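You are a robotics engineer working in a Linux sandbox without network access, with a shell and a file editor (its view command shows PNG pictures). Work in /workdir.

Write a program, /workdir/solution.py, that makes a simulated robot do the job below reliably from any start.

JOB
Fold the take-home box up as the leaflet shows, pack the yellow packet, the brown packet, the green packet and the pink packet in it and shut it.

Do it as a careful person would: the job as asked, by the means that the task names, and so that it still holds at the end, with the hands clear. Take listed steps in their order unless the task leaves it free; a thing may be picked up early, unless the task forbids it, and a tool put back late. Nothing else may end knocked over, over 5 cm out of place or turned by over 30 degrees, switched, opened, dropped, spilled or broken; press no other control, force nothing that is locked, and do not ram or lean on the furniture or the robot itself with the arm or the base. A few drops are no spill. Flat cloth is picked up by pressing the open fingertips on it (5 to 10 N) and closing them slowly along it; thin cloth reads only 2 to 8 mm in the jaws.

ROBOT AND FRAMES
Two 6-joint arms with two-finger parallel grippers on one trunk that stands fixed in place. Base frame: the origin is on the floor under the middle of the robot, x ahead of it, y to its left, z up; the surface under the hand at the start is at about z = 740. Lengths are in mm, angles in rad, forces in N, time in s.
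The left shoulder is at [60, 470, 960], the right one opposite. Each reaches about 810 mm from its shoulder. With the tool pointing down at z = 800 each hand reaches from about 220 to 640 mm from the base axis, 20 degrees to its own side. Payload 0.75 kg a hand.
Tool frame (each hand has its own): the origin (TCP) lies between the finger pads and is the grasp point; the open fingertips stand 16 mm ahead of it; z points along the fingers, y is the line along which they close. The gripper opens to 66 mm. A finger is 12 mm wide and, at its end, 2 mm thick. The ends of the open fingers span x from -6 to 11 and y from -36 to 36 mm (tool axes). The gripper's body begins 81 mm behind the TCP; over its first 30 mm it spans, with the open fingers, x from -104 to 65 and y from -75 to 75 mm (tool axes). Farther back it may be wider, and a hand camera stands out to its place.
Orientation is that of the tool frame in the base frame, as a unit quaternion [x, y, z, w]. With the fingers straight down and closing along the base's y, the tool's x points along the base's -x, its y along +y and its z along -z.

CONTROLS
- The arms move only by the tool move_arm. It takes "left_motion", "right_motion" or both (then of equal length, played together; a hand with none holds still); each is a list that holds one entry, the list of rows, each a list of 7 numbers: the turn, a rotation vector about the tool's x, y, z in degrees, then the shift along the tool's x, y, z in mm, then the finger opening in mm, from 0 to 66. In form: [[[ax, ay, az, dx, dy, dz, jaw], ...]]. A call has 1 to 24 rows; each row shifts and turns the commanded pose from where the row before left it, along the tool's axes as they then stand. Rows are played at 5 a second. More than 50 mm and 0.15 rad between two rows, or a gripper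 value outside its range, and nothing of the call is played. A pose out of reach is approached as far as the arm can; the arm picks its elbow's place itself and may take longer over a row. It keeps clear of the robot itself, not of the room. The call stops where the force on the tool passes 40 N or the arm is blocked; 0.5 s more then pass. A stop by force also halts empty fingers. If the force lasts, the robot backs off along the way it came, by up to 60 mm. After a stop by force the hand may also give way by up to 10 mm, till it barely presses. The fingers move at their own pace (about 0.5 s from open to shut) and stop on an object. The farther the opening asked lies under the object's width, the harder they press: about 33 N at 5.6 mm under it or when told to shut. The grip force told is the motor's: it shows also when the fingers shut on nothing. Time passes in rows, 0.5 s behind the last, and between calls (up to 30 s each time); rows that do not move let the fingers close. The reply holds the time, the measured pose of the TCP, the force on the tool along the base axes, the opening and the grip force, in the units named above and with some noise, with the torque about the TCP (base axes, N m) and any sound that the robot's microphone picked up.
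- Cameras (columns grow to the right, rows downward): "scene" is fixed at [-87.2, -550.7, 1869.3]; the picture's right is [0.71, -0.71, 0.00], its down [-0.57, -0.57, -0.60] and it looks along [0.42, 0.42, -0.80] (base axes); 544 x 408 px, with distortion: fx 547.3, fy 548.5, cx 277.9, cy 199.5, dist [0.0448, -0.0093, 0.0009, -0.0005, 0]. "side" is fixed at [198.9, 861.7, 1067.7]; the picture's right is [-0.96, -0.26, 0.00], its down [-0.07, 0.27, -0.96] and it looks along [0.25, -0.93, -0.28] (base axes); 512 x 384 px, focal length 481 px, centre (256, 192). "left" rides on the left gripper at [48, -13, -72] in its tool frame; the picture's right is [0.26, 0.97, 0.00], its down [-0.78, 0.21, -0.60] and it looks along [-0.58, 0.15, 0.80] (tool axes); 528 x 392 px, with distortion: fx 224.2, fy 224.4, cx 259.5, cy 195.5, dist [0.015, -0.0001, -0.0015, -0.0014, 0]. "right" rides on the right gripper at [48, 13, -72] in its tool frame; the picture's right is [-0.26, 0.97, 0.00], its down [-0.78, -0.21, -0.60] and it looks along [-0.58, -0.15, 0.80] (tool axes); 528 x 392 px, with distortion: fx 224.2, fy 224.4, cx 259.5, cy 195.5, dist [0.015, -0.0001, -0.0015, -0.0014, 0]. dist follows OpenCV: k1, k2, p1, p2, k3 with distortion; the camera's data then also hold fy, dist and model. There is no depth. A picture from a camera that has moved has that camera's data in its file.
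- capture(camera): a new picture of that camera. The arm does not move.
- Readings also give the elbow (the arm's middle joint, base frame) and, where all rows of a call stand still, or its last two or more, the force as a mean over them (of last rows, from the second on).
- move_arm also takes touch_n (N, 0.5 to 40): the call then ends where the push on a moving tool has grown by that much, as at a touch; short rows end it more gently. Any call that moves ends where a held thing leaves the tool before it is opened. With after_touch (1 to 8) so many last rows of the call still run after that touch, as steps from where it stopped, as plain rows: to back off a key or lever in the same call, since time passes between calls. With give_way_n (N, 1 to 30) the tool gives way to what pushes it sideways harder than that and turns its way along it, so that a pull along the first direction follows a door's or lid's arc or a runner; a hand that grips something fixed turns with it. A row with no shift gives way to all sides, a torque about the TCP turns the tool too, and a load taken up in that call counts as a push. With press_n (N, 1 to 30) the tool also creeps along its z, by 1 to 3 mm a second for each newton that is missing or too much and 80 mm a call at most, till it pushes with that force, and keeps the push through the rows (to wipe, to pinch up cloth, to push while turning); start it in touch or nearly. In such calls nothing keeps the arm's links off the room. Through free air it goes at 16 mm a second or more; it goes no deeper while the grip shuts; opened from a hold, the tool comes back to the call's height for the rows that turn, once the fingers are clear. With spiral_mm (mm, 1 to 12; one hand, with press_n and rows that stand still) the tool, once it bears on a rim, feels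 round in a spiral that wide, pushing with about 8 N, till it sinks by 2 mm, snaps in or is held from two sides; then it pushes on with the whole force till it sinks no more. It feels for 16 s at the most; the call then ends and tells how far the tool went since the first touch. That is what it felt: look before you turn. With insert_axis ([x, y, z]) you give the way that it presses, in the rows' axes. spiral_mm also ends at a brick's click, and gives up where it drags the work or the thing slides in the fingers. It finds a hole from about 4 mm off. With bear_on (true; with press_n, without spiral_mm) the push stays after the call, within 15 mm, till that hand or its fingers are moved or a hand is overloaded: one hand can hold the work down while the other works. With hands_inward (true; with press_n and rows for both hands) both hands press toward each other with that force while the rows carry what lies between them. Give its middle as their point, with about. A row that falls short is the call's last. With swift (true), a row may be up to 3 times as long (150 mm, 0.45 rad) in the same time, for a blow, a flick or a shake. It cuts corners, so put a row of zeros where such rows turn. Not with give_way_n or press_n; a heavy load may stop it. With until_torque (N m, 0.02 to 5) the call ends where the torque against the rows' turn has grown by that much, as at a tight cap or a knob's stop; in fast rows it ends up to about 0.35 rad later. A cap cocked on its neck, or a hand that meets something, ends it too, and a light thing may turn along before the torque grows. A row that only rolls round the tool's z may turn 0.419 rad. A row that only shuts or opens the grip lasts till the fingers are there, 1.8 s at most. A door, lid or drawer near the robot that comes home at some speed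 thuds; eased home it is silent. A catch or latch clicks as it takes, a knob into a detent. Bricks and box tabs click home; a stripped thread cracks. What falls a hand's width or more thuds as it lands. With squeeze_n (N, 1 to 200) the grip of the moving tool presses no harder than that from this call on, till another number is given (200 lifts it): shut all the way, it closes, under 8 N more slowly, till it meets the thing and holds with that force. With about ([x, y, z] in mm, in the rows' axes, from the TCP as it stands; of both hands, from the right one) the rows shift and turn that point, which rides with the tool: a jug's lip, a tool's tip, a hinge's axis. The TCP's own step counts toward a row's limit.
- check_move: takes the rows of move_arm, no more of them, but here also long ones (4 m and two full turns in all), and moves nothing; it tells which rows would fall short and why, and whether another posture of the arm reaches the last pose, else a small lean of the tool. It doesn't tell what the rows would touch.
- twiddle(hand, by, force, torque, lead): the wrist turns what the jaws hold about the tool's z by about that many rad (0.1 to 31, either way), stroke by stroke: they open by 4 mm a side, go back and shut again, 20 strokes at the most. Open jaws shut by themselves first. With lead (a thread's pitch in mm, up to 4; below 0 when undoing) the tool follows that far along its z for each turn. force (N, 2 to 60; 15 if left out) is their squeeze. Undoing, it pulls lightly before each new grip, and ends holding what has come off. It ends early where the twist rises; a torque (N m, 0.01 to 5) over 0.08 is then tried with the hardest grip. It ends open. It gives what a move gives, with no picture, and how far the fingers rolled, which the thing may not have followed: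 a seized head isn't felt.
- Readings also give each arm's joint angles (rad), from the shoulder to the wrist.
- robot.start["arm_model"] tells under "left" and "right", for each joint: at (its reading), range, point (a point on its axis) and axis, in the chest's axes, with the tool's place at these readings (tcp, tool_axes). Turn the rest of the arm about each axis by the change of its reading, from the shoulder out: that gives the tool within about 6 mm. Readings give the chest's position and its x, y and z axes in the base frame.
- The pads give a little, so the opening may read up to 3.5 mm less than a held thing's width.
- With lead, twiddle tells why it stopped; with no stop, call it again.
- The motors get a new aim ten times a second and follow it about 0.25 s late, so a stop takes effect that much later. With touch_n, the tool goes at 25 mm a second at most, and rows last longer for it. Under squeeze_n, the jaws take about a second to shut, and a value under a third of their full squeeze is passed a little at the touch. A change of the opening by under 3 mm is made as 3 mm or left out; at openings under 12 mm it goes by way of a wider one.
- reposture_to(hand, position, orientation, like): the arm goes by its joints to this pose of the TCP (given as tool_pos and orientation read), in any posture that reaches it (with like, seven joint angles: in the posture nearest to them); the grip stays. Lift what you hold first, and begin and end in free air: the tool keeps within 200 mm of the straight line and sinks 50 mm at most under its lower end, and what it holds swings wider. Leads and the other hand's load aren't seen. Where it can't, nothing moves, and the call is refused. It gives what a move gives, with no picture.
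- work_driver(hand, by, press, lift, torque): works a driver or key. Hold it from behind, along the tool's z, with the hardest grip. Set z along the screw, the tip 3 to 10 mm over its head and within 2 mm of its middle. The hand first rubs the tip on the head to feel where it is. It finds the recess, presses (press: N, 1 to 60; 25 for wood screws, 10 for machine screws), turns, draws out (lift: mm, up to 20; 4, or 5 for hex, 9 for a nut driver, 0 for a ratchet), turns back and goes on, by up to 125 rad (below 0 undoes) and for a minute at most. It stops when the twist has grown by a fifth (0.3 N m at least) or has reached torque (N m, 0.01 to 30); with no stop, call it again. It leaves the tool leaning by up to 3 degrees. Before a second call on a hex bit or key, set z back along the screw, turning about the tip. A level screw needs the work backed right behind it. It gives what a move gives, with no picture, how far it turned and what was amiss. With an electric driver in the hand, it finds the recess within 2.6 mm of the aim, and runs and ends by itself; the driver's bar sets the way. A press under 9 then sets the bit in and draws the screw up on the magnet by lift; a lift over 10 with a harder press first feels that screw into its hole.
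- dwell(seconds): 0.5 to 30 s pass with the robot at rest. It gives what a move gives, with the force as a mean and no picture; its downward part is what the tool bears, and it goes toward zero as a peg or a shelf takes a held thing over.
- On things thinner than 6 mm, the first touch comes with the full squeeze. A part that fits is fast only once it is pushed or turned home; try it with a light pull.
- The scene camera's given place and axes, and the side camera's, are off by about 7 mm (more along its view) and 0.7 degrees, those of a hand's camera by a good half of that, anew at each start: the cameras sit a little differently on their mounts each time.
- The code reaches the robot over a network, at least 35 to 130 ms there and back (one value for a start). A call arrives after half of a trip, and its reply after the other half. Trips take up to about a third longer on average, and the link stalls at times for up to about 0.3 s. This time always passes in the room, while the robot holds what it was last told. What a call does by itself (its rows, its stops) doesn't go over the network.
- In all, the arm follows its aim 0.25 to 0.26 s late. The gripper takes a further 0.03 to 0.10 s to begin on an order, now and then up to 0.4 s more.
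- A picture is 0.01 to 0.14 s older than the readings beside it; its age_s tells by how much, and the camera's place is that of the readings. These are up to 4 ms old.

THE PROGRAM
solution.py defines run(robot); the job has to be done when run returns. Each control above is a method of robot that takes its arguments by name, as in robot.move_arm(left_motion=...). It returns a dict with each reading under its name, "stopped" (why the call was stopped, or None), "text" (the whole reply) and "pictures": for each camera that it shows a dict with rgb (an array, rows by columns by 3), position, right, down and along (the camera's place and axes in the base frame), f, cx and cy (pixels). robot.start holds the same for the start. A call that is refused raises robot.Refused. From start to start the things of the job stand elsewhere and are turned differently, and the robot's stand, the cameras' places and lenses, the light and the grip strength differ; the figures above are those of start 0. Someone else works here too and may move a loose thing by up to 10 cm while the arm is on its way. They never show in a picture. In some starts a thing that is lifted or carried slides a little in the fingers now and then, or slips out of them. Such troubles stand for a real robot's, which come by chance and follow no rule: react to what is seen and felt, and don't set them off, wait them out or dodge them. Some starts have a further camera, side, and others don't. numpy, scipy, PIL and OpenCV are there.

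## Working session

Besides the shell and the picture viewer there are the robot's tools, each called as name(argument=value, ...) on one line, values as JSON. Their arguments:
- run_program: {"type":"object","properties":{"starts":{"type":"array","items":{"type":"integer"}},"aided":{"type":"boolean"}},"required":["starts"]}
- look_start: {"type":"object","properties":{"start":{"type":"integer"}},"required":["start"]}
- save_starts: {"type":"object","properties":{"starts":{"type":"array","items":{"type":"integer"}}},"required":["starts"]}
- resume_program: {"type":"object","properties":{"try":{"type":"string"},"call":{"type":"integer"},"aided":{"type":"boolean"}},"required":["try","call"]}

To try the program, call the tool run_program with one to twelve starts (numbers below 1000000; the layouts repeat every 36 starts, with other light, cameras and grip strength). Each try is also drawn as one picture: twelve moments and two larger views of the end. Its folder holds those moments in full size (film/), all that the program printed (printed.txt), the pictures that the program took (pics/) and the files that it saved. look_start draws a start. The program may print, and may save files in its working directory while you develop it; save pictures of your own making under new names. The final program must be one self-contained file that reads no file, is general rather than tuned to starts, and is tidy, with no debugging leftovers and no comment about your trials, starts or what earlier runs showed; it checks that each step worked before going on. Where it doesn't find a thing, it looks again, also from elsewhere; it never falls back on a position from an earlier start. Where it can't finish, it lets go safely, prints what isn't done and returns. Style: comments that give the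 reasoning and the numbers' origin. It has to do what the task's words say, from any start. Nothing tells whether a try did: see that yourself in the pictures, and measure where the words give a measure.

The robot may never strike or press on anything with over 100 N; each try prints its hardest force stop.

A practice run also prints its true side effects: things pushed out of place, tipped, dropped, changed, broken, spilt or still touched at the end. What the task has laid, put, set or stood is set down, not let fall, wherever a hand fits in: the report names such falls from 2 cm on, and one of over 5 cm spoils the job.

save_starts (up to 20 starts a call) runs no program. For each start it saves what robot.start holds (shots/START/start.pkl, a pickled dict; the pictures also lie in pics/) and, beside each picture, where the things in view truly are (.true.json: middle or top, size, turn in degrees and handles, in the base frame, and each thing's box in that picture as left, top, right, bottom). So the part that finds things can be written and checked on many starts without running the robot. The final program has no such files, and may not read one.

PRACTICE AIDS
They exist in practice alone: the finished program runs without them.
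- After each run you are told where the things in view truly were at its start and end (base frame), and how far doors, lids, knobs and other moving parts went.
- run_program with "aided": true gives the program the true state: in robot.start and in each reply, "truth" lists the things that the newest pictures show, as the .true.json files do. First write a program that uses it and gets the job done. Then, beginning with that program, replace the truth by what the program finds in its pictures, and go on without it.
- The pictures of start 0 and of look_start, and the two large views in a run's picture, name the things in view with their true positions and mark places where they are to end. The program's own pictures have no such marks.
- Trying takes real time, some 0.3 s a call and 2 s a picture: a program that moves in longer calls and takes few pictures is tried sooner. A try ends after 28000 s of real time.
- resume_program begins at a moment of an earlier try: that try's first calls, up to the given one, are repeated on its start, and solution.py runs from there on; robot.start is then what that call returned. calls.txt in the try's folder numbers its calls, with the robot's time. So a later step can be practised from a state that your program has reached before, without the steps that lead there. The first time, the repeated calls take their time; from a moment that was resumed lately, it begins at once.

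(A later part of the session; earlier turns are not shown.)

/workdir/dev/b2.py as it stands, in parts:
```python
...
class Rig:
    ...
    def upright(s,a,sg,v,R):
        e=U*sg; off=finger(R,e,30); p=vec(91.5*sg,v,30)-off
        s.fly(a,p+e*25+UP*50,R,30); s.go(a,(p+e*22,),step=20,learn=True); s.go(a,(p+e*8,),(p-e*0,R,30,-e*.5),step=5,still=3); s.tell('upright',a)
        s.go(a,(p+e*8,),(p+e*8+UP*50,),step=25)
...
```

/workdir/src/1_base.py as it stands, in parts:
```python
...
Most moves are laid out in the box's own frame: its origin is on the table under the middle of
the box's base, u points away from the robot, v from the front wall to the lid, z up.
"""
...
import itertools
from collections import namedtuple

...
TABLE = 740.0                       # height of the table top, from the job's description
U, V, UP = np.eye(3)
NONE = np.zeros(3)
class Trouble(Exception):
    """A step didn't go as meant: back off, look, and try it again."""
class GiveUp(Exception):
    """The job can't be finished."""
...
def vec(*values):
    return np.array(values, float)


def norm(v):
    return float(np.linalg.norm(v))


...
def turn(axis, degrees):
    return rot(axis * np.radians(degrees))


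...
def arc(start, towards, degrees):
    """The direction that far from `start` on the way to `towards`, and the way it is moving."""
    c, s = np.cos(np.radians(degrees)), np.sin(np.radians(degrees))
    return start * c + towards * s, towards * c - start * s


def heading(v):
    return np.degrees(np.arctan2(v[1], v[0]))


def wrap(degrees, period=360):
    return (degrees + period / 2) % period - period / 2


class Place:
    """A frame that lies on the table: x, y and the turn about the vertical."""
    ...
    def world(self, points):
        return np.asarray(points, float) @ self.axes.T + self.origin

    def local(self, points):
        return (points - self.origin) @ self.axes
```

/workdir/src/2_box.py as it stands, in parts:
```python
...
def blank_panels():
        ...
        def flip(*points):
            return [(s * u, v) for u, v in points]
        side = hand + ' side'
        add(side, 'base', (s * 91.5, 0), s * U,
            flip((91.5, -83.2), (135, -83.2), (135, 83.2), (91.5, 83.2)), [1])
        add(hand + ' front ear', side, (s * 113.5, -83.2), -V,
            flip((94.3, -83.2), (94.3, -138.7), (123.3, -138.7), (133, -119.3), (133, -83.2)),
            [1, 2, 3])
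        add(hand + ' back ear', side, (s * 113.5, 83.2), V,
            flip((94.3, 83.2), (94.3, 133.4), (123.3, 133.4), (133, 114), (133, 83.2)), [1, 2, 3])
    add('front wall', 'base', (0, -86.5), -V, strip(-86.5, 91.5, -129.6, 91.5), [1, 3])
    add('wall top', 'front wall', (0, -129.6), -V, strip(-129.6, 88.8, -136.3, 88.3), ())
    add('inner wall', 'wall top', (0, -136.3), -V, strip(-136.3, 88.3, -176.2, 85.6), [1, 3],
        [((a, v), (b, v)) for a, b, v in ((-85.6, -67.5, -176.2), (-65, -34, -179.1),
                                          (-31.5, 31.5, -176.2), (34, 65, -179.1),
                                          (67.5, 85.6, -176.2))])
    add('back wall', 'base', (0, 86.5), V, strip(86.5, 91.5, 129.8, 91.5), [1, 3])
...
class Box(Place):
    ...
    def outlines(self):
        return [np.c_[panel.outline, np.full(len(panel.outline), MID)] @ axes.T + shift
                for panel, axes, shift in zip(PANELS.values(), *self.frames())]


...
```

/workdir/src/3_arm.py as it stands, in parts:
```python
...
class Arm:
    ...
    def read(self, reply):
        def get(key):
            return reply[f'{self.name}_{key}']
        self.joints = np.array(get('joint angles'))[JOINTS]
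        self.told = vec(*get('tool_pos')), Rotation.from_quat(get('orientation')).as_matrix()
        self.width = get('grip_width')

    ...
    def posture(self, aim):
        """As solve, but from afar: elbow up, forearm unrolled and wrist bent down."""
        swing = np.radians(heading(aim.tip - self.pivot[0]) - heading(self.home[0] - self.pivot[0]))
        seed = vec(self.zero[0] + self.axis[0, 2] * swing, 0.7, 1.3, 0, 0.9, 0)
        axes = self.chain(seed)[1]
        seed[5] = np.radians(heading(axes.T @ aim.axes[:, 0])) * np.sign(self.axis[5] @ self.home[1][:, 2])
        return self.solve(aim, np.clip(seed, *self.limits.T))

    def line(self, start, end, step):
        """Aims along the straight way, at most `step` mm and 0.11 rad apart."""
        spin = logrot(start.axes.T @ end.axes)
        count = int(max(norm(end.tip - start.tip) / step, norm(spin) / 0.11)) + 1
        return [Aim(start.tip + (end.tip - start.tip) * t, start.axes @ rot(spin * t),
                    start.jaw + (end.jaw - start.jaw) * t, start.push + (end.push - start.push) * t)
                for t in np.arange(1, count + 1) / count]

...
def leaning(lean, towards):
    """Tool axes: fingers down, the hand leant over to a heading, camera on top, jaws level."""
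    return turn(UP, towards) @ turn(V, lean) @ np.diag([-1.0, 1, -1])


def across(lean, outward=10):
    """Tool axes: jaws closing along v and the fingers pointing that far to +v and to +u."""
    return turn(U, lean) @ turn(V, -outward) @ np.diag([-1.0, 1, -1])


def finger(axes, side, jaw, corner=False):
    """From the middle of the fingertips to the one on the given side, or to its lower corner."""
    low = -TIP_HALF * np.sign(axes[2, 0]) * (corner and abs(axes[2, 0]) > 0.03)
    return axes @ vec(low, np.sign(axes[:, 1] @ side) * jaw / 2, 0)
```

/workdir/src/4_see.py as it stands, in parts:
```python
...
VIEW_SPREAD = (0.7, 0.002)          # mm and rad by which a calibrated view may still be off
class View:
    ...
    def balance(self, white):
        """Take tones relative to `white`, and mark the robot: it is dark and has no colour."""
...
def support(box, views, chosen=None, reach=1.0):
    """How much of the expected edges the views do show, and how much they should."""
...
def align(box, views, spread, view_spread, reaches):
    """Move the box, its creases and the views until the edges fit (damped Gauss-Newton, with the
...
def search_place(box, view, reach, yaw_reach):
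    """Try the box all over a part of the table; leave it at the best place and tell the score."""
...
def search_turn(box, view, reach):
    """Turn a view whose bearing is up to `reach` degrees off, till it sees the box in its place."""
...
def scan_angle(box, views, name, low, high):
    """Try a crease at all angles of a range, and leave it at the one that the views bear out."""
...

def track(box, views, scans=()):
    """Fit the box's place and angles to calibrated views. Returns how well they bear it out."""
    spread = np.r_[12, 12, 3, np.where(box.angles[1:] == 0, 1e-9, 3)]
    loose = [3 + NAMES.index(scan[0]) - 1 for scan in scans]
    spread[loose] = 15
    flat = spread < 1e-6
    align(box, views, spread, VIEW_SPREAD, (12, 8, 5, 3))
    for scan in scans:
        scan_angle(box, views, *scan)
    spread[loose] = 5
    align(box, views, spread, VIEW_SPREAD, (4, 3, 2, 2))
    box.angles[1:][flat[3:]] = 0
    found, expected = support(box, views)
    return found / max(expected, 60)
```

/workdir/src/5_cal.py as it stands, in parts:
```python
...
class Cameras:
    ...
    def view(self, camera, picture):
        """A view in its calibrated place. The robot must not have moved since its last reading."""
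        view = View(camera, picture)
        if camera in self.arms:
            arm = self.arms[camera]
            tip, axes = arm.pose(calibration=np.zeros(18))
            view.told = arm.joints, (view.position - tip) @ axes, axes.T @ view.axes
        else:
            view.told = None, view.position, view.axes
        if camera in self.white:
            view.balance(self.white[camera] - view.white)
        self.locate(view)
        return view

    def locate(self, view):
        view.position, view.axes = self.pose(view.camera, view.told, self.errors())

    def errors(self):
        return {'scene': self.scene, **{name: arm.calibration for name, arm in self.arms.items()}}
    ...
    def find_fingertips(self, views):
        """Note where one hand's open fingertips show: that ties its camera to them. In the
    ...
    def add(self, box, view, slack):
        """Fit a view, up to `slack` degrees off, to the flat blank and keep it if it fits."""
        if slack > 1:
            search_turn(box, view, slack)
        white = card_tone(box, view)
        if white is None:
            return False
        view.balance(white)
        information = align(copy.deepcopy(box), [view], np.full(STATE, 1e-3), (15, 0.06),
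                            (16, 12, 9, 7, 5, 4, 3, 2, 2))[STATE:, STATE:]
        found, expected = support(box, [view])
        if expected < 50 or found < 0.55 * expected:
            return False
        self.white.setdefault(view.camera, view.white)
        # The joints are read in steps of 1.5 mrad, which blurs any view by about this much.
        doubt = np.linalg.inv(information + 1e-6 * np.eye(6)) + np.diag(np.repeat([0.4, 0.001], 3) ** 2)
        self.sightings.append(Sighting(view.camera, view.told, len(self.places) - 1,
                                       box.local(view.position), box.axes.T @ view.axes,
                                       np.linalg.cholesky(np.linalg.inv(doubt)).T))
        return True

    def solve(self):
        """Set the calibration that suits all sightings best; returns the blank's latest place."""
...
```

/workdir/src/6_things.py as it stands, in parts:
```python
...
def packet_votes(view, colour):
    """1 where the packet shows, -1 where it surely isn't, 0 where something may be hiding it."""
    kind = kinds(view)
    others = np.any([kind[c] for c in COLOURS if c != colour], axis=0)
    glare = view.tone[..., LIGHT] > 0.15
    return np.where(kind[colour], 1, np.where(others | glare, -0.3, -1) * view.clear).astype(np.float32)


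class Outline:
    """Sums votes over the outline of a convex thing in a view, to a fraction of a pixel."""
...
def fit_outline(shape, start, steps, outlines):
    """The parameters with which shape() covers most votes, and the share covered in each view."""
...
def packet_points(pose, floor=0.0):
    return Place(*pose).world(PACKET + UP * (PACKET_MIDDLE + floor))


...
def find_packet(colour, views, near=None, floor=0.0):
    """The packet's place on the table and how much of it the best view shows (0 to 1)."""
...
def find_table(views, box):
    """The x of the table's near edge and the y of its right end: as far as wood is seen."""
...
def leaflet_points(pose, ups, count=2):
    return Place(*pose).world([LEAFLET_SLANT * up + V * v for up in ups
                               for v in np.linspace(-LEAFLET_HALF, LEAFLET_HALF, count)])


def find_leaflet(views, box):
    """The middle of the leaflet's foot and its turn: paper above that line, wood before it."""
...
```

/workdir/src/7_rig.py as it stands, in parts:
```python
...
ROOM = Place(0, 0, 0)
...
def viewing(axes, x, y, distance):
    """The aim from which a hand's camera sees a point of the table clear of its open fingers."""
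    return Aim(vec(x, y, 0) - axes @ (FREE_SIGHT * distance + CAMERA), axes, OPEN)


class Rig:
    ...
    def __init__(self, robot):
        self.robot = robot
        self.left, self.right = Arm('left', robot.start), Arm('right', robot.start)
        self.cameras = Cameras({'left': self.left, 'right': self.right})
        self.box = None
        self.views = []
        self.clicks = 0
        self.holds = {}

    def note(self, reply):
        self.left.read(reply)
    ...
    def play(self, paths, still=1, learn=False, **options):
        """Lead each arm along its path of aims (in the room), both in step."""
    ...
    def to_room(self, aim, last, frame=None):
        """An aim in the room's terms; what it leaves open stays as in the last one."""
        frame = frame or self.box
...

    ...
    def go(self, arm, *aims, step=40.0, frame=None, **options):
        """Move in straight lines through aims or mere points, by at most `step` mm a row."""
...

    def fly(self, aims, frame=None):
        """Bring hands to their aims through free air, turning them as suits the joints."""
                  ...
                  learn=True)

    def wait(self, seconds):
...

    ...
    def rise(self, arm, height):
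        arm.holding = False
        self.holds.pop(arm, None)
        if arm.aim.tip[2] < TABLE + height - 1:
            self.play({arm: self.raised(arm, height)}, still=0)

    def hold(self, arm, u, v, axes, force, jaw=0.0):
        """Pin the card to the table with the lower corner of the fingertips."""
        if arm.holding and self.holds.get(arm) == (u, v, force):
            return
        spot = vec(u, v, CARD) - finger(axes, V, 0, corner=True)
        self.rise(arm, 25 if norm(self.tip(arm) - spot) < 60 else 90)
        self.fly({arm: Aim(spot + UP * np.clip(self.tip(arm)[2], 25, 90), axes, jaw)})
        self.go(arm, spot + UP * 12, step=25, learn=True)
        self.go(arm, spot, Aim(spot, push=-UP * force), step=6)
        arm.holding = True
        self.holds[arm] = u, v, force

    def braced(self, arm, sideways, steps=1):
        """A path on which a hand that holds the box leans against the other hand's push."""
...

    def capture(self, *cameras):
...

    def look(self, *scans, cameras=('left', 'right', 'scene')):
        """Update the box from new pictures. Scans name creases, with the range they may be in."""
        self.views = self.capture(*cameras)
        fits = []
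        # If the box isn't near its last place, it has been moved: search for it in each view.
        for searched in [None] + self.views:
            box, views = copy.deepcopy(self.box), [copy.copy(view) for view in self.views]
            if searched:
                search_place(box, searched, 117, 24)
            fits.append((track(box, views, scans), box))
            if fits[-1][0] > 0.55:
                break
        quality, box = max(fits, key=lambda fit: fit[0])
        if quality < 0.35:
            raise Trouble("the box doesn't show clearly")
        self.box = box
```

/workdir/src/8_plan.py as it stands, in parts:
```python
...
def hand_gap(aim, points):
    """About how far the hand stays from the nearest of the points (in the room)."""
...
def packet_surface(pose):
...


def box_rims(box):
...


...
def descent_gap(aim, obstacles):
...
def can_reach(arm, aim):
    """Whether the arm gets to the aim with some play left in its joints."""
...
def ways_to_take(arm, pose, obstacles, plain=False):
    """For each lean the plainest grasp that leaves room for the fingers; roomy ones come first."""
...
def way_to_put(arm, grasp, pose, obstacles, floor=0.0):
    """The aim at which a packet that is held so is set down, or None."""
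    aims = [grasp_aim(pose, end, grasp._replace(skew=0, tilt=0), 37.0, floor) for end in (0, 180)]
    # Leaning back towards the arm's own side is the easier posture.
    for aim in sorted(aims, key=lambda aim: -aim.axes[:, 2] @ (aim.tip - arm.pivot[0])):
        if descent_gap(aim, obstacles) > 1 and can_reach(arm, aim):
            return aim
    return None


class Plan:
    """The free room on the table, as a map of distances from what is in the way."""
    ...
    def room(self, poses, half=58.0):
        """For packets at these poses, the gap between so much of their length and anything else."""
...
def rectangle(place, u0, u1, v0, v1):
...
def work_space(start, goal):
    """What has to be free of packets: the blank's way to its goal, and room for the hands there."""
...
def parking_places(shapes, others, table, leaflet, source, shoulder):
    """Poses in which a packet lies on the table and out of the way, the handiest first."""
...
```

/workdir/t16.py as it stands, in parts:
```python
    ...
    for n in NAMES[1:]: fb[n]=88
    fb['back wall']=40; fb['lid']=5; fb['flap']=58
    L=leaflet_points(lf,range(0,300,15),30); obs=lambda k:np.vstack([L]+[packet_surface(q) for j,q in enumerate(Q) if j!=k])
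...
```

```bash
cd /workdir; python3 - <<'E'
p='/workdir/src/8_plan.py'; s=open(p).read()
s=s.replace('''        if descent_gap(aim, obstacles) > 1 and can_reach(arm, aim):''','''        # In the box a finger may brush a wall, which gives way.
        if descent_gap(aim, obstacles) > (-4 if floor else 1) and can_reach(arm, aim):''')
open(p,'w').write(s)
p='/workdir/src/4_see.py'; s=open(p).read()
a=s.index("def track(")
s=s[:a]+'''def track(box, views, doubts):
    """Fit the box's place and angles to calibrated views; `doubts` names the creases that have
    been moved, each with the range it may be in. Returns how well the views bear the fit out."""
    spread = np.r_[12, 12, 3, np.where(box.angles[1:] == 0, 1e-6, 3)]
    loose = [2 + NAMES.index(name) for name in doubts]
    spread[loose] = 10
    align(box, views, spread, VIEW_SPREAD, (12, 8, 5, 3))
    for name, limits in doubts.items():
        scan_angle(box, views, name, *limits)
    spread[loose] = 5
    align(box, views, spread, VIEW_SPREAD, (4, 3, 2, 2))
    box.angles[1:][spread[3:] < 1] = 0      # a crease that was never bent stays flat
    found, expected = support(box, views)
    return found / max(expected, 60)
'''
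open(p,'w').write(s)
p='/workdir/src/5_cal.py'; s=open(p).read()
s=s.replace('''        if camera in self.white:
            view.balance(self.white[camera] - view.white)
        self.locate(view)
        return view

    def locate(self, view):
''','''        self.locate(view)
        return view

    def locate(self, view):
        if view.camera in self.white:
            view.balance(self.white[view.camera] - view.white)
''')
s=s.replace('''        if slack > 1:
            search_turn(box, view, slack)
''','''        if view.camera in self.arms:
            search_turn(box, view, slack)
        else:
            seen = copy.deepcopy(box)
            search_place(seen, view, 4.5 * slack, 3 * (slack // 6))
            view.position, view.axes = box.world(seen.local(view.position)), box.axes @ seen.axes.T @ view.axes
''')
open(p,'w').write(s)
p='/workdir/src/7_rig.py'; s=open(p).read()
s=s.replace("        self.holds = {}\n","        self.holds = {}\n        self.doubts = {}\n")
s=s.replace('''        if arm.holding and self.holds.get(arm) == (u, v, force):
            return
        spot = vec(u, v, CARD) - finger(axes, V, 0, corner=True)
''','''        spot = vec(u, v, CARD) - finger(axes, V, 0, corner=True)
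        if arm.holding and self.holds.get(arm.name) == (u, v, force) and norm(self.tip(arm) - spot) < 9:
            return
''').replace("self.holds.pop(arm, None)","self.holds.pop(arm.name, None)").replace("self.holds[arm] =","self.holds[arm.name] =")
s=s.replace('''    def look(self, *scans, cameras=('left', 'right', 'scene')):
        """Update the box from new pictures. Scans name creases, with the range they may be in."""
''','''    def expect(self, name, angle, low, high):
        """Note that a crease is being moved: where it should end, and where it may."""
        self.box[name] = angle
        self.doubts[name] = low, high

    def look(self, cameras=('left', 'right', 'scene')):
        """Update the box from new pictures."""
''').replace("track(box, views, scans)","track(box, views, self.doubts)").replace("        self.box = box\n","        self.box, self.doubts = box, {}\n")
open(p,'w').write(s)
E
cat > src/9a_table.py <<'E'


# --------------------------------------------------------------------------- getting ready

# Both wrists reach all four ears only with the base's middle about here. For the lid, the box
# is then pulled to the right, so that the right hand can hold the lid down.
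TRAY_PLACE, LID_PLACE = vec(378, 0), vec(378, -70)
HUB = vec(490, -230)                # open table between the packets, the leaflet and the box


class Bench(Rig):
    """The rig with what it knows of the table, and the handling of the packets."""

    def __init__(self, robot):
        super().__init__(robot)
        self.table = self.leaflet = None
        self.packets = {}           # the poses of those that lie on the table
        self.packed = {}            # and of those in the box, in its frame
        self.carrying = None

    def stand_by(self, *arms):
        """Take hands up and aside, from where their cameras still watch the work."""
        aims = {self.left: viewing(leaning(35, 100), 380, 190, 380),
                self.right: viewing(leaning(30, -95), 420, -190, 330)}
        for arm in arms:
            self.rise(arm, 110)
        away = {arm: aims[arm] for arm in arms if norm(ROOM.world(aims[arm].tip) - arm.aim.tip) > 15}
        if away:
            self.fly(away, ROOM)

    def watch(self, arm, lean, v, distance):
        """Look at the box, with one hand over a point of its middle line."""
        aim = viewing(leaning(lean, 90 if arm is self.left else -90), 0, v, distance)
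        self.rise(arm, min(aim.tip[2], 75))
        self.fly({arm: aim})
        self.look()

    def find_blank(self):
        """Search the table for the flat blank, from one place after another."""
        for y in (200, 50, 350, -80):
            self.fly({self.left: viewing(across(0, 0), 420, y, 400),
                      self.right: viewing(leaning(20, -90), 470, -300, 370)}, ROOM)
            views = self.capture('scene', 'left', 'right')
            for view in views[:2]:
                box = Box(430, y - 70, 0)
                search_place(box, view, 198, 48)
                self.cameras.places = [box.pose.copy()]
                if self.cameras.add(box, copy.copy(view), 2):
                    self.cameras.sightings.clear()
                    self.box = box
                    return views
        raise GiveUp("the flat box wasn't found")

    def calibrate(self, pairs, slack, views=()):
        """Sight the blank from pairs of aims (left, right), and solve for the calibration."""
        views = list(views)
        for left, right in pairs:
            aims = {arm: aim for arm, aim in ((self.left, left), (self.right, right)) if aim}
            self.fly(aims, ROOM)
            views += self.capture(*(arm.name for arm in aims))
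        views += self.capture('scene')
        fitted = [view.camera for view in views if self.cameras.add(self.box, view, slack)]
        for arm in (self.left, self.right):
            if fitted.count(arm.name) < 2:
                raise Trouble(f"the {arm.name} hand's camera didn't see the flat box well")
            if arm.name not in self.cameras.corners:
                self.cameras.find_fingertips([view for view in views if view.camera == arm.name])
        self.box.pose = self.cameras.solve()
        for view in views:
            self.cameras.locate(view)
        return views

    def survey(self):
        """Find the blank, calibrate on it, and find the table's edges, the leaflet and the packets."""
        views = self.find_blank()
        x, y = min(self.box.pose[0], 450), self.box.pose[1]
        views = self.calibrate(
            [(viewing(leaning(30, 100), x, y + 90, 310), viewing(across(0, 5), 430, min(y - 200, -150), 360)),
             (viewing(across(-15, 12), x, y + 140, 290), viewing(leaning(35, -100), x, y - 70, 310)),
             (viewing(leaning(10, 70), x, y + 200, 300), viewing(across(18, 12), x, y - 80, 290))], 11, views)
        self.table = find_table(views, self.box)
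        self.leaflet = find_leaflet(views, self.box)
        self.spot_packets(views)

    def spot_packets(self, views):
        for colour in COLOURS:
            if colour not in self.packed:
                pose, share = find_packet(colour, views)
                if share > 0.4:
                    self.packets[colour] = pose

    def fitting(self, place, edge):
        """The place nearest to this one at which the near flap can be prised up: a fingertip that
        comes down just beyond the table's edge would catch on the table instead of the card."""
        xs = sorted(place[0] + np.arange(-24, 25, 2), key=lambda x: abs(x - place[0] - 0.1))
        return vec(next(x for x in xs if not -19 < self.table[0] - (x - edge) < 10), place[1], 0)

    def obstacles(self, colour=None):
        others = [packet_surface(pose) for c, pose in self.packets.items() if c != colour]
        return np.vstack([leaflet_points(self.leaflet, range(0, 300, 15), 30), box_rims(self.box), *others])

    def travel(self, goal, **options):
        """Take the right hand to an aim in the room, by way of the hub if things stand between."""
        arm, obstacles = self.right, self.obstacles(self.carrying)
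        tall = obstacles[obstacles[:, 2] > min(arm.aim.tip[2], goal.tip[2]) - 18]

        def gap(aim):
            swept = np.linalg.norm((tall - aim.tip)[:, :2], axis=1).min() - 70 if self.carrying else 99
            return min(hand_gap(aim, obstacles), swept)

        path = arm.swing(goal)
        if min(map(gap, path)) < min(15, gap(arm.aim) - 2, gap(goal) - 2):
            hub = vec(*HUB, max(arm.aim.tip[2], goal.tip[2]))
            self.play({arm: arm.line(arm.aim, arm.aim._replace(tip=hub), 40)}, still=0)
            self.play({arm: arm.swing(goal._replace(tip=hub))}, still=0)
            path = arm.line(arm.aim, goal, 40)
        self.play({arm: path}, learn=True, **options)

    def seek_packet(self, colour):
        """Look for a packet all over the table."""
        self.packets.pop(colour, None)
        self.stand_by(self.left, self.right)
        for aim in (None, viewing(leaning(20, -90), 450, -300, 370), viewing(across(0, 15), 560, -150, 370),
                    viewing(leaning(30, -130), 540, -20, 340), viewing(across(0, 0), 330, -200, 370)):
            if aim:
                self.fly({self.right: aim}, ROOM)
            self.spot_packets(self.capture('right', 'left', 'scene'))
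            if colour in self.packets:
                return
        raise GiveUp(f"the {colour} packet wasn't found")

    def carry(self, colour, choose, floor=0.0):
        """Pick a packet up and set it down. choose(pose) plans that: it gives the grasp and the
        aims for taking and for putting, or None. Returns whether there was such a plan."""
        arm = self.right
        # The packet is looked at from nearer and nearer, since it may be moved meanwhile.
        heights = [120, 50]
        for _ in range(6):
            plan = choose(self.packets[colour])
            if not plan:
                return False
            grasp, take, put = plan
            if not heights:
                break
            back = -take.axes[:, 2] * (heights[0] - 50)
            self.rise(arm, 63 if norm((take.tip - arm.aim.tip)[:2]) < 60 else 110)
            self.travel(take._replace(tip=take.tip + UP * 50 + back, jaw=OPEN), squeeze_n=200)
            pose, share = find_packet(colour, self.capture('right'), self.packets[colour])
            if share < 0.4:
                self.seek_packet(colour)
                heights = [120, 50]
                continue
            moved = norm((pose - self.packets[colour])[:2]) + abs(wrap(pose[2] - self.packets[colour][2], 180))
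            self.packets[colour] = pose
            heights = heights[1:] if moved < 15 else [120, 50]
        else:
            raise Trouble(f"the {colour} packet doesn't keep still")
        self.travel(take._replace(tip=take.tip + UP * 30))
        self.play({arm: arm.line(arm.aim, take, 12)})
        # 5 N hold the 16 g packet safely and stay under what dents or cracks food.
        self.play({arm: [take._replace(jaw=0.0)]}, still=5, squeeze_n=5)
        self.carrying = colour
        self.check_grip()
        # Just high enough to pass over other packets or, once it stands, over the tray's wall.
        height = 70 if self.box['front wall'] > 5 else 50
        self.rise(arm, height)
        self.check_grip()
        self.travel(put._replace(tip=vec(*put.tip[:2], TABLE + height), jaw=0.0))
        self.check_grip()
        put = self.allow_for_slip(colour, grasp, put._replace(jaw=0.0))
        self.play({arm: arm.line(arm.aim, put._replace(tip=put.tip + UP * 30), 20)}, learn=True)
        self.play({arm: arm.line(arm.aim, put._replace(tip=put.tip + UP), 8)})
        self.check_grip()
        self.let_go()
        self.packets[colour] = vec(*put.tip[:2], heading(put.axes[:, 1]) + 90)
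        return True

    def check_grip(self):
        if not 22 < self.right.width < 42:
            raise Trouble(f'the {self.carrying} packet is not in the hand')

    def allow_for_slip(self, colour, grasp, put):
        """The aim that sets the packet down as planned, from how it now sits in the fingers."""
        view, = self.capture('right')
        tip, axes = self.right.pose()
        level = axes @ leaning(grasp.lean, 0).T

        def shape(slip):
            along, up, pitch = slip
            return (PACKET @ turn(V, pitch).T + vec(along - grasp.offset, 0, up - 1)) @ level.T + tip

        slip, share = fit_outline(shape, NONE, vec(4, 3, 4), [Outline(view, packet_votes(view, colour))])
        self.slip = slip, share
        return put

    def let_go(self):
        """Open just enough to free the packet, as its neighbours may lie close, and lift the hand."""
        arm = self.right
        self.play({arm: [arm.aim._replace(jaw=min(arm.width + 7, OPEN))]}, still=3)
        self.carrying = None
        self.rise(arm, 80)

    def park(self, colour, shapes):
        """Move a packet to a place from which it can be packed, outside the given shapes."""
        others = [pose for c, pose in self.packets.items() if c != colour]
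        places = parking_places(shapes, others, self.table, self.leaflet, self.packets[colour],
                                self.right.pivot[0])

        def choose(pose):
            obstacles = self.obstacles(colour)
            takes = ways_to_take(self.right, pose, obstacles)
            for place, (grasp, take) in itertools.product(places[:120:3], takes):
                put = way_to_put(self.right, grasp, place, obstacles)
                if put:
                    return grasp, take, put
            return None

        self.stand_by(self.left)
        if not self.carry(colour, choose):
            raise Trouble(f'no way to move the {colour} packet aside')

    def drag(self, goal):
        """Slide the flat blank under two fingertips: they grip card (0.55) better than it grips
        the table (0.45). They press near its centre of weight, hard enough to turn it too."""
        arm, force = self.left, 15.0
        self.stand_by(self.right)
        self.rise(arm, 110)
        self.fly({arm: Aim(vec(0, 75, 120), across(0, 18), OPEN)})
        self.look()
        self.hold(arm, 0, 75, across(0, 18), force, OPEN)
        arm.holding = False
        start, spot, path = self.box.pose, self.box.local(arm.aim.tip), [arm.aim]
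        count = int(max(norm((goal - start)[:2]), 3 * abs(goal - start)[2]) / 7) + 2
        for t in np.arange(1, count + 1) / count:
            place = Place(*(start + (goal - start) * t))
            pull = 0.45 * force * (place.world(spot) - path[-1].tip) / max(norm(place.world(spot) - path[-1].tip), 3)
            path.append(Aim(place.world(spot), place.axes @ across(0, 18), OPEN, pull - UP * force))
        self.box.pose = goal.copy()
        self.play({arm: path[1:]}, still=2)
        self.rise(arm, 140)
        self.look()

    def fine_calibration(self):
        """Sight the blank once more from close by, with the wrists turned as in the work."""
        x, y = self.box.pose[:2]
        self.cameras.places.append(self.box.pose.copy())
        self.rise(self.right, 110)
        self.calibrate([(viewing(across(-12, 15), x, y + 230, 210), viewing(leaning(35, -90), x, y - 20, 200)),
                        (viewing(leaning(5, 45), x, y + 170, 220), viewing(across(12, 10), x, y - 70, 200)),
                        (viewing(leaning(30, 90), x, y + 80, 200), viewing(leaning(5, -40), x, y - 140, 230))], 2)
E
cat > src/9b_fold.py <<'E'


# ------------------------------------------------------------------------------------- folding
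# A crease springs back to about 0.57 of the farthest that it was bent, once that was held for
# some seconds; so each is bent well past its place.

SET = 0.57
# For each short flap: the angles at which it may rest, and how hard it resists at its edge (N).
# The lid's flap has to stay short of square: springing against the front wall, it holds the lid.
Flap = namedtuple('Flap', 'low best high resistance')
FLAPS = {'far side': Flap(83, 89, 96, 6.0), 'near side': Flap(83, 89, 96, 6.0),
         'far wing': Flap(84, 89, 100, 6.0), 'near wing': Flap(84, 89, 100, 6.0),
         'flap': Flap(48, 57, 67, 6.0)}
Hinge = namedtuple('Hinge', 'point out length')


class Folder(Bench):
    def __init__(self, robot):
        super().__init__(robot)
        self.farthest = {}
        self.locked = False

    def reached(self, arm, hinge):
        """The angle of a flap that the outer finger is pushing, from where that finger is."""
        axes = self.box.axes.T @ arm.pose()[1]
        tip = self.tip(arm) + finger(axes, hinge.out, arm.width) - hinge.point
        return heading([tip @ hinge.out, tip[2]]) + np.degrees(MID / np.hypot(tip @ hinge.out, tip[2]))

    def prise(self, arm, holder, hinge, axes, press, lift, top):
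        """Lift a flap off the table. No finger fits under it, so the inner face of one presses on
        its edge, towards the crease, and takes it up by friction; slowly at first, or it slips."""
        point, out, length = hinge
        offset = finger(axes, out, OPEN, corner=True)
        start = point + out * length - UP * MID - offset
        self.rise(arm, 70)
        self.fly({arm: Aim(start + out * 8 + UP * 70, axes, OPEN)})
        self.go(arm, start + out * 8 + UP * 10, step=25, learn=True)
        self.go(arm, Aim(start + out * 8, push=-UP * 2), step=5)
        felt = UP * np.clip(self.tip(arm)[2] - start[2] - 0.5, -2, 4)      # where the table is

        def at(angle, force):
            along, ahead = arc(out, UP, angle)
            return Aim(point + along * length - ahead * MID - offset + felt,
                       push=ahead * force - along * np.interp(angle, [8, 18], [14, press]))

        arm.lifting = True
        self.go(arm, Aim(start + felt, push=-out * 5 - UP * 3), step=3, still=0)
        self.play({arm: self.path(arm, *[Aim(start + felt, push=-out * f - UP * 3) for f in (9, 15)]),
                   holder: self.braced(holder, out * 0.55 * press, 2)})
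        arm.lifting = False
        shares = [0, 0.012, 0.024, 0.05, 0.07, 0.11, 0.14, 0.19, 0.24, 0.33, 0.43, 0.52, 0.62, 0.71, 0.81, 0.9]
        forces = lift * np.interp(shares, [0, 0.012, 0.024, 0.05, 0.24, 0.52], [-0.3, 0, 0, 0.2, 0.7, 1])
        self.go(arm, *[at(top * share, force) for share, force in zip(shares, forces)], still=0)
        for _ in range(4):
            tip = self.tip(arm) + offset - felt - point
            radius = np.hypot(tip @ out, tip[2])
            angle = heading([tip @ out, tip[2]]) + np.degrees(MID / length)
            if angle > top - 4 or radius < length - 10:         # there, or slipped off
                break
            lift += min(2, 0.15 * (top - angle))
            self.go(arm, at(top, lift), still=0)
        self.wait(1)
        self.play({arm: self.path(arm, self.box.local(arm.aim.tip) + out * 12, start + out * 10 + UP * 40),
                   holder: self.braced(holder, NONE)}, still=0)

    def bend(self, arm, holder, hinge, axes, now, top, resistance):
        """Get a finger behind a lifted flap and push it over to `top`; returns how far it went."""
        point, out, length = hinge
        tilt = np.degrees(np.arcsin(-np.sign(axes[:, 1] @ out) * axes[2, 1])) + 4    # of the inner face
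        face = arc(UP, out, tilt)[0]
        first = np.clip(now - 5, 12, 40) if now < 45 else now - 22

        def at(angle, extra=0.0):
            # First the flap's edge rides on the finger's face, then the fingertip on the flap.
            along, ahead = arc(out, UP, angle)
            steep = angle >= 90 - tilt
            lap = np.interp(angle, [50, 80], [min(length * np.sin(np.radians(first)) - 3, 12), 9])
            jaw = np.interp(angle, [40, 90], [OPEN, 16])
            if now < 45:
                force = resistance * length / (length - lap * steep) * np.clip((angle - first) / 18, 0, 1)
                inward = np.interp(angle, [30, 65], [8, 0])
            else:           # a crease that is already bent is soft up to where it was
                force, inward = resistance * np.clip((angle - now) / (now / SET - now), 0, 1), 0
            tip = point + along * length - ahead * MID - (along if steep else face) * lap
            return Aim(tip - finger(axes, out, jaw, angle < 50), axes, jaw, ahead * (force + extra) - along * inward)

        start = at(first)._replace(push=NONE)
        self.rise(arm, 70)
        self.fly({arm: start._replace(tip=start.tip + out * 9 + UP * 60)})
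        self.go(arm, start.tip + out * 7, step=15, learn=True)
        self.play({arm: self.path(arm, start._replace(push=-out * 2 * (now < 45)), at(first), step=4),
                   holder: self.braced(holder, out * 5, 4)}, still=0)
        slowly = first + vec(2, 5, 9, 14, 20, 27, 34, 41)
        angles = np.r_[slowly, np.arange(slowly[-1] + 13, top - 26, 14), top - 22, top - 16]
        self.go(arm, *[at(angle) for angle in angles if angle <= top - 16])
        # The rest by feel, since the soft arm is either behind or ahead of its aim.
        aim, extra, angle = top - 16, 0.0, self.reached(arm, hinge)
        gain = 0.1
        for _ in range(9):
            lack = top - angle
            if lack < 2.5:
                break
            extra += min(5, gain * lack) * (aim >= top)
            aim = min(aim + 0.8 * lack, top)
            self.go(arm, at(aim, extra))
            angle = self.reached(arm, hinge)
            gain = min(0.8, gain * 2) if top - angle > 0.5 * lack else gain
        self.wait(2)
        angle = self.reached(arm, hinge)
        offset = finger(axes, out, 16)
        back = [point + arc(out, UP, a)[0] * (length - 2) - offset for a in np.linspace(top, min(85, SET * top), 4)]
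        self.play({arm: self.path(arm, *back, back[-1] + out * 8 + UP * 35), holder: self.braced(holder, NONE)},
                  still=0)
        return angle

    def unbend(self, arm, hinge, axes, now, rest):
        """Push a flap that stands too far in outwards. Coming back from q it rests at 1.37 q + 9."""
        point, out, length = hinge

        def at(angle):
            along, ahead = arc(out, UP, angle)
            return Aim(point + along * (length - 9) + ahead * MID - finger(axes, -out, 30), axes, 30,
                       -ahead * np.interp(now - angle, [0, 35], [0, 3]))

        start, last = at(max(now, 90) + 20), (rest - 9) / 1.37
        self.rise(arm, 70)
        self.fly({arm: start._replace(tip=start.tip + UP * 50)})
        self.go(arm, start, step=20, learn=True)
        self.go(arm, *[at(angle) for angle in np.linspace(now, last, 6)])
        self.wait(2)
        self.go(arm, at(now), start, still=0)

    def raise_flap(self, name):
        """Take a side, a wing or the lid's flap a stage nearer to its angle."""
        left, right, flap, panel = self.left, self.right, FLAPS[name], PANELS[name]
        side = name.endswith('side')
        spot, over = ((5, -5), 20) if side else ((0, 200), 240)
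        if not right.holding:
            self.rise(left, 75)
            self.fly({left: viewing(leaning(40, 90), 0, over + 30, 250)})
        if self.hold(right, *spot, leaning(35, -85) if side else leaning(36, -92), 20):
            self.look()
        now = self.box[name]
        # The push goes through the holding fingertips, or the box would turn about them; the
        # hands then pass each other by a finger's breadth.
        u, v = self.tip(right)[:2] + [0, 17 if now < 10 else 35]
        if name == 'flap':
            point, axes = vec(u, *panel.crease[1:]), across(-12, 15)
        else:
            s = panel.out[0]
            point, axes = vec(panel.crease[0], v, MID), turn(V, 7 * s) @ leaning(30 if s > 0 else 15, 90)
        hinge = Hinge(point, panel.out, panel.length)
        if now < 10:
            self.expect(name, 16, 0, 40)
            self.prise(left, right, hinge, axes, *((14, 5.5) if side else (15, 6.2)), 44)
        elif now < flap.low:
            self.expect(name, flap.best, 10, 115)
            for ear in ('front ear', 'back ear') if side else ():
                ear = name.replace('side', ear)
                self.expect(ear, self.box[ear] or -20, -60, 110)
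            top = flap.best / SET
            if now > 45:
                top = min(self.farthest.get(name, now / SET) + (flap.best - now) / SET, 168)
            self.farthest[name] = self.bend(left, right, hinge, axes, now, top, flap.resistance)
        else:
            self.expect(name, flap.best, 30, 125)
            self.unbend(left, hinge, axes, now, flap.best)
        self.watch(left, 40, over, 230)

    def fold_ear(self, name):
        """Pinch an ear from above and swing it in about its crease. Pushing wouldn't do, as the
        side that carries it is softer than it is."""
        front = 'front' in name
        arm, holder = (self.right, self.left) if front else (self.left, self.right)
        over = -80 if front else 70
        if front and not holder.holding:
            self.stand_by(arm)
        if self.hold(holder, 0, *((45, leaning(33, 90)) if front else (-50, leaning(35, -90))), 12):
            self.watch(arm, 30, over, 210)
        side = PANELS[PANELS[name].parent]
        up, inward = arc(side.out, UP, 88)
        foot = vec(side.crease[0], *PANELS[name].crease[1:])

        def at(angle, sign):
            along, ahead = arc(PANELS[name].out, inward, angle)
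            return Aim(foot + up * 27 + along * 36, np.c_[np.cross(sign * ahead, -up), sign * ahead, -up])

        # Of the two ways round for the jaws, take the one that keeps the wrist off its stops.
        angles = np.linspace(self.box[name], 150, 12)
        sign = min((1, -1), key=lambda s: abs(arm.posture(self.to_room(at(angles.mean(), s), arm.aim))[0][5]))
        start = at(angles[0], sign)
        self.expect(name, 85, -60, 115)
        self.rise(arm, 80)
        self.fly({arm: start._replace(tip=start.tip + UP * 55, jaw=56 if angles[0] < 50 else 36)})
        self.go(arm, start, step=15, learn=True)
        self.go(arm, start._replace(jaw=0), still=3)
        if arm.width > 0.5:
            self.go(arm, *[at(angle, sign) for angle in angles[1:]])
            self.wait(2.5)
            self.go(arm, *[at(angle, sign) for angle in np.linspace(150, 98, 5)[1:]], still=0)
        self.play({arm: [arm.aim._replace(jaw=24)]}, still=2)
        self.watch(arm, 30, over, 210)

    def front_height(self):
        """How high the front's free edge stands over the table."""
        return self.box.outlines()[NAMES.index('inner wall')][2:, 2].mean() - TABLE - MID

    def fold_front(self):
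        """Take the front a stage on: off the table, up, or over the ears and home."""
        left, right = self.left, self.right
        if not left.holding:
            self.stand_by(right)
        if self.hold(left, 0, 38, leaning(33, 90), 19):
            self.watch(right, 30, -80, 210)
        hinge = Hinge(PANELS['front wall'].crease, -V, 89.7)    # its three panels, still straight
        if self.front_height() < 10 and self.box['front wall'] < 30:
            self.expect('front wall', 12, 0, 35)
            self.expect('inner wall', 0.1, -25, 25)
            self.prise(right, left, hinge, across(8, 15), 10, 2.5, 40)
        elif self.box['front wall'] < 30:
            self.expect('front wall', 45, 0, 75)
            self.expect('inner wall', 0.1, -25, 40)
            self.raise_front(hinge)
        else:
            rolled = self.box['wall top'] + self.box['inner wall'] > 165
            self.expect('front wall', 89, 30, 100)
            self.expect('wall top', 85, 0, 110)
            self.expect('inner wall', 95, 0, 115)
            self.clicks = 0
            if not rolled:
                self.roll_front(hinge)
            self.lock_front()
        self.watch(right, 30, -80 if self.box['front wall'] < 80 else -40, 210)

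    def raise_front(self, hinge):
        (point, out, length), axes = hinge, across(14, 15)
        offset, aims = finger(axes, out, OPEN), []
        for angle in range(10, 105, 12):
            along, ahead = arc(out, UP, angle)
            aims.append(Aim(point + along * length - ahead * MID - arc(out, UP, max(angle, 72))[0] * 11 - offset,
                            push=ahead * 3 - along * max(0, (60 - angle) / 12)))
        self.fly({self.right: Aim(point + out * (length + 9) + UP * 60 - offset, axes, OPEN)})
        self.go(self.right, point + out * (length + 7) + UP * 4 - offset, step=15, learn=True)
        self.go(self.right, *aims, still=8)
        self.go(self.right, aims[-1].tip + UP * 25 + out * 5, still=0)

    def roll_front(self, hinge):
        """Stand the front up against the ears and roll its upper part down behind them: the inner
        finger turns it over while the outer one, opening, keeps the wall upright."""
        arm, (point, out, length), axes = self.right, hinge, across(42)
        self.fly({arm: Aim(point + out * 95 + UP * 110, axes, 0)})
        self.go(arm, point + out * 80 + UP * 60, learn=True)
        aims = []
        for angle in (45, 60, 75, 90):
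            along, ahead = arc(out, UP, angle)
            aims.append(Aim(point + along * length - ahead * 3 - arc(out, UP, max(angle, 71))[0] * 11, push=ahead * 3))
        self.go(arm, *aims)
        # The inner wall's angle from flat, the hand's lean, and the opening that keeps the outer
        # finger at the wall.
        stages = [(90, 42, 0), (105, 42, 12), (120, 42, 28), (135, 42, 41), (150, 36, 46), (165, 28, 45),
                  (180, 20, 42), (195, 14, 39), (210, 8, 35), (225, 4, 31)]
        aims = []
        for angle, lean, jaw in stages:
            along, ahead = arc(out, UP, angle)
            crease = point + UP * 43.1 + out * MID + arc(out, UP, min(angle, 180))[0] * 6.7
            aims.append(Aim(crease + along * 29 - ahead * 2.5 - finger(across(lean), V, jaw), across(lean), jaw,
                            vec(0, np.interp(angle, [90, 120, 150, 180], [3, 3.5, 2, 0]), 8 * ahead[2])))
        for part in (aims[:4], aims[4:7], aims[7:]):
            self.go(arm, *part)
        # Pinched low, the inner wall comes in until its tabs stand on the base by the slots.
        self.go(arm, Aim(vec(0, -72, 11), across(0), 36), step=4, still=2)
        for jaw in (26, 20, 14, 8, 0):
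            self.go(arm, Aim(vec(0, -88 + max(jaw, 10) / 2, 11), jaw=jaw), still=2)

    def lock_front(self):
        """Pinch the double wall lightly and slide the fingers down it till both tabs click."""
        arm, wall = self.right, -83
        if self.tip(arm)[2] > 40:
            self.fly({arm: Aim(vec(0, wall + 4, 70), across(0), 36)})
        self.go(arm, Aim(vec(0, wall, 22), across(0), 24), step=10)
        self.go(arm, Aim(vec(0, wall, 22), jaw=0), still=4, squeeze_n=12)
        for height, force in ((20, 4), (18, 8), (16, 10), (14, 12), (12, 14), (10, 16)):
            try:
                self.go(arm, Aim(vec(0, wall, height), push=-UP * force))
            except Trouble:         # the fingers sliding is told as a slip
                pass
            if self.clicks >= 2:
                break
        self.go(arm, self.tip(arm))
        self.go(arm, Aim(self.tip(arm), jaw=25), still=2, squeeze_n=200)
        self.rise(arm, 62)
        if self.clicks:
            # A press on the wall's top seats the tabs fully.
            self.go(arm, Aim(vec(0, -81, 62), across(0), 0), still=2)
            self.go(arm, vec(0, -81, 48), Aim(vec(0, -81, 46), push=-UP * 18), step=5, still=2)
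        self.locked = self.clicks >= 2

    def shift(self, goal):
        """Slide the tray by its front wall."""
        arm, grip = self.right, vec(0, -83, 30)
        self.rise(arm, 70)
        self.fly({arm: Aim(grip + UP * 40, across(0, 12), 30)})
        self.go(arm, grip, step=20, learn=True)
        self.go(arm, Aim(grip, jaw=0), still=2)
        self.stand_by(self.left)
        self.box.pose = goal.copy()
        self.go(arm, Aim(grip, across(0, 12)), step=15, still=2)
        self.go(arm, Aim(grip, jaw=26), still=2)
        self.watch(arm, 30, -20, 240)
E
cat > src/9c_lid.py <<'E'


# ----------------------------------------------------------------------- the lid and the packing

BACK = PANELS['back wall'].crease
WALL, LID = PANELS['back wall'].length, PANELS['lid'].length
SLOTS_U = (57, 19, -19, -57)        # four 30 mm packets side by side, with room for the fingertips


def lid_front(swing):
    """With back wall and lid swung by this much in all (the wall goes first): the middle of the
    lid's front crease, the way along the lid to it, and the way that it moves."""
    along, ahead = arc(V, UP, swing)
    return BACK + arc(V, UP, min(swing, 90))[0] * WALL + along * LID, along, ahead


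def behind_lid(swing, lap=35):
    """The left hand's shut fingers behind the lid, reaching `lap` mm past its front crease."""
    (front, _, ahead), axes = lid_front(swing), leaning(42, 90)
    along, normal = arc(V, UP, max(62, swing))
    tip = front - ahead * MID - along * lap - normal * TIP_HALF * abs(axes[:, 0] @ normal)
    return Aim(tip, axes, 0, ahead * (1.4 if swing < 90 else 2))


def astride(gape, flap, lean, force=0.0):
    """The right hand over the lid's front crease, one finger on the lid and one on the flap."""
    front, _, down = lid_front(180 - gape)
    along, inward = arc(V, UP, 180 - gape + flap)
    low, closing = front + along * 22 - inward * MID, arc(V, UP, lean)[0]
    jaw = (front - down * MID - low) @ down / (closing @ down)
    return Aim(low + closing * jaw / 2, across(lean), jaw, inward * force + down * 1.5)


class Packer(Folder):
    def __init__(self, robot):
        super().__init__(robot)
        self.shut = False

    def swing(self):
        return self.box['back wall'] + self.box['lid']

    def raise_lid(self):
        """Lift lid and back wall by the flap until a finger fits behind, then push them upright."""
        left, right = self.left, self.right
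        self.rise(left, 110)
        if self.hold(right, 0, 0, leaning(35, -90), 14):
            self.watch(left, 30, 240, 240)
        swing, flap = self.swing(), self.box['flap']
        self.expect('back wall', 19 if swing < 12 else 40, 0, 70)
        self.expect('lid', 1 if swing < 12 else 5, -8, 30)
        self.expect('flap', flap, 30, 100)
        if swing < 12:
            def at(angle):
                along, ahead = arc(V, UP, angle)
                lean = min(angle + flap - 88, 8)    # more would be out of the wrist's reach
                return Aim(BACK + along * (WALL + LID) + arc(V, UP, 90 + lean)[0] * 20, across(lean),
                           push=ahead * 1.3 * (angle > swing))

            start = at(swing)
            self.fly({left: start._replace(tip=start.tip - start.axes[:, 2] * 60, jaw=44)})
            self.go(left, start, step=20, learn=True)
            self.go(left, start._replace(jaw=0), still=2)
            self.go(left, *[at(angle) for angle in np.linspace(swing, 62, 12)[1:]])
            self.wait(1.5)
            self.go(left, *[at(angle) for angle in (51, 40, 30)], still=0)
            self.go(left, at(30)._replace(jaw=40), still=2)
            self.go(left, at(30).tip - at(30).axes[:, 2] * 45, still=0)
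        else:
            self.get_behind_lid(swing)
            self.go(left, *[behind_lid(angle) for angle in np.arange(swing + 2, 111, 6)], behind_lid(110))
            self.wait(2)
            self.go(left, *[behind_lid(angle)._replace(push=NONE) for angle in (95, 80, 70, 60, 50, 42)], still=0)
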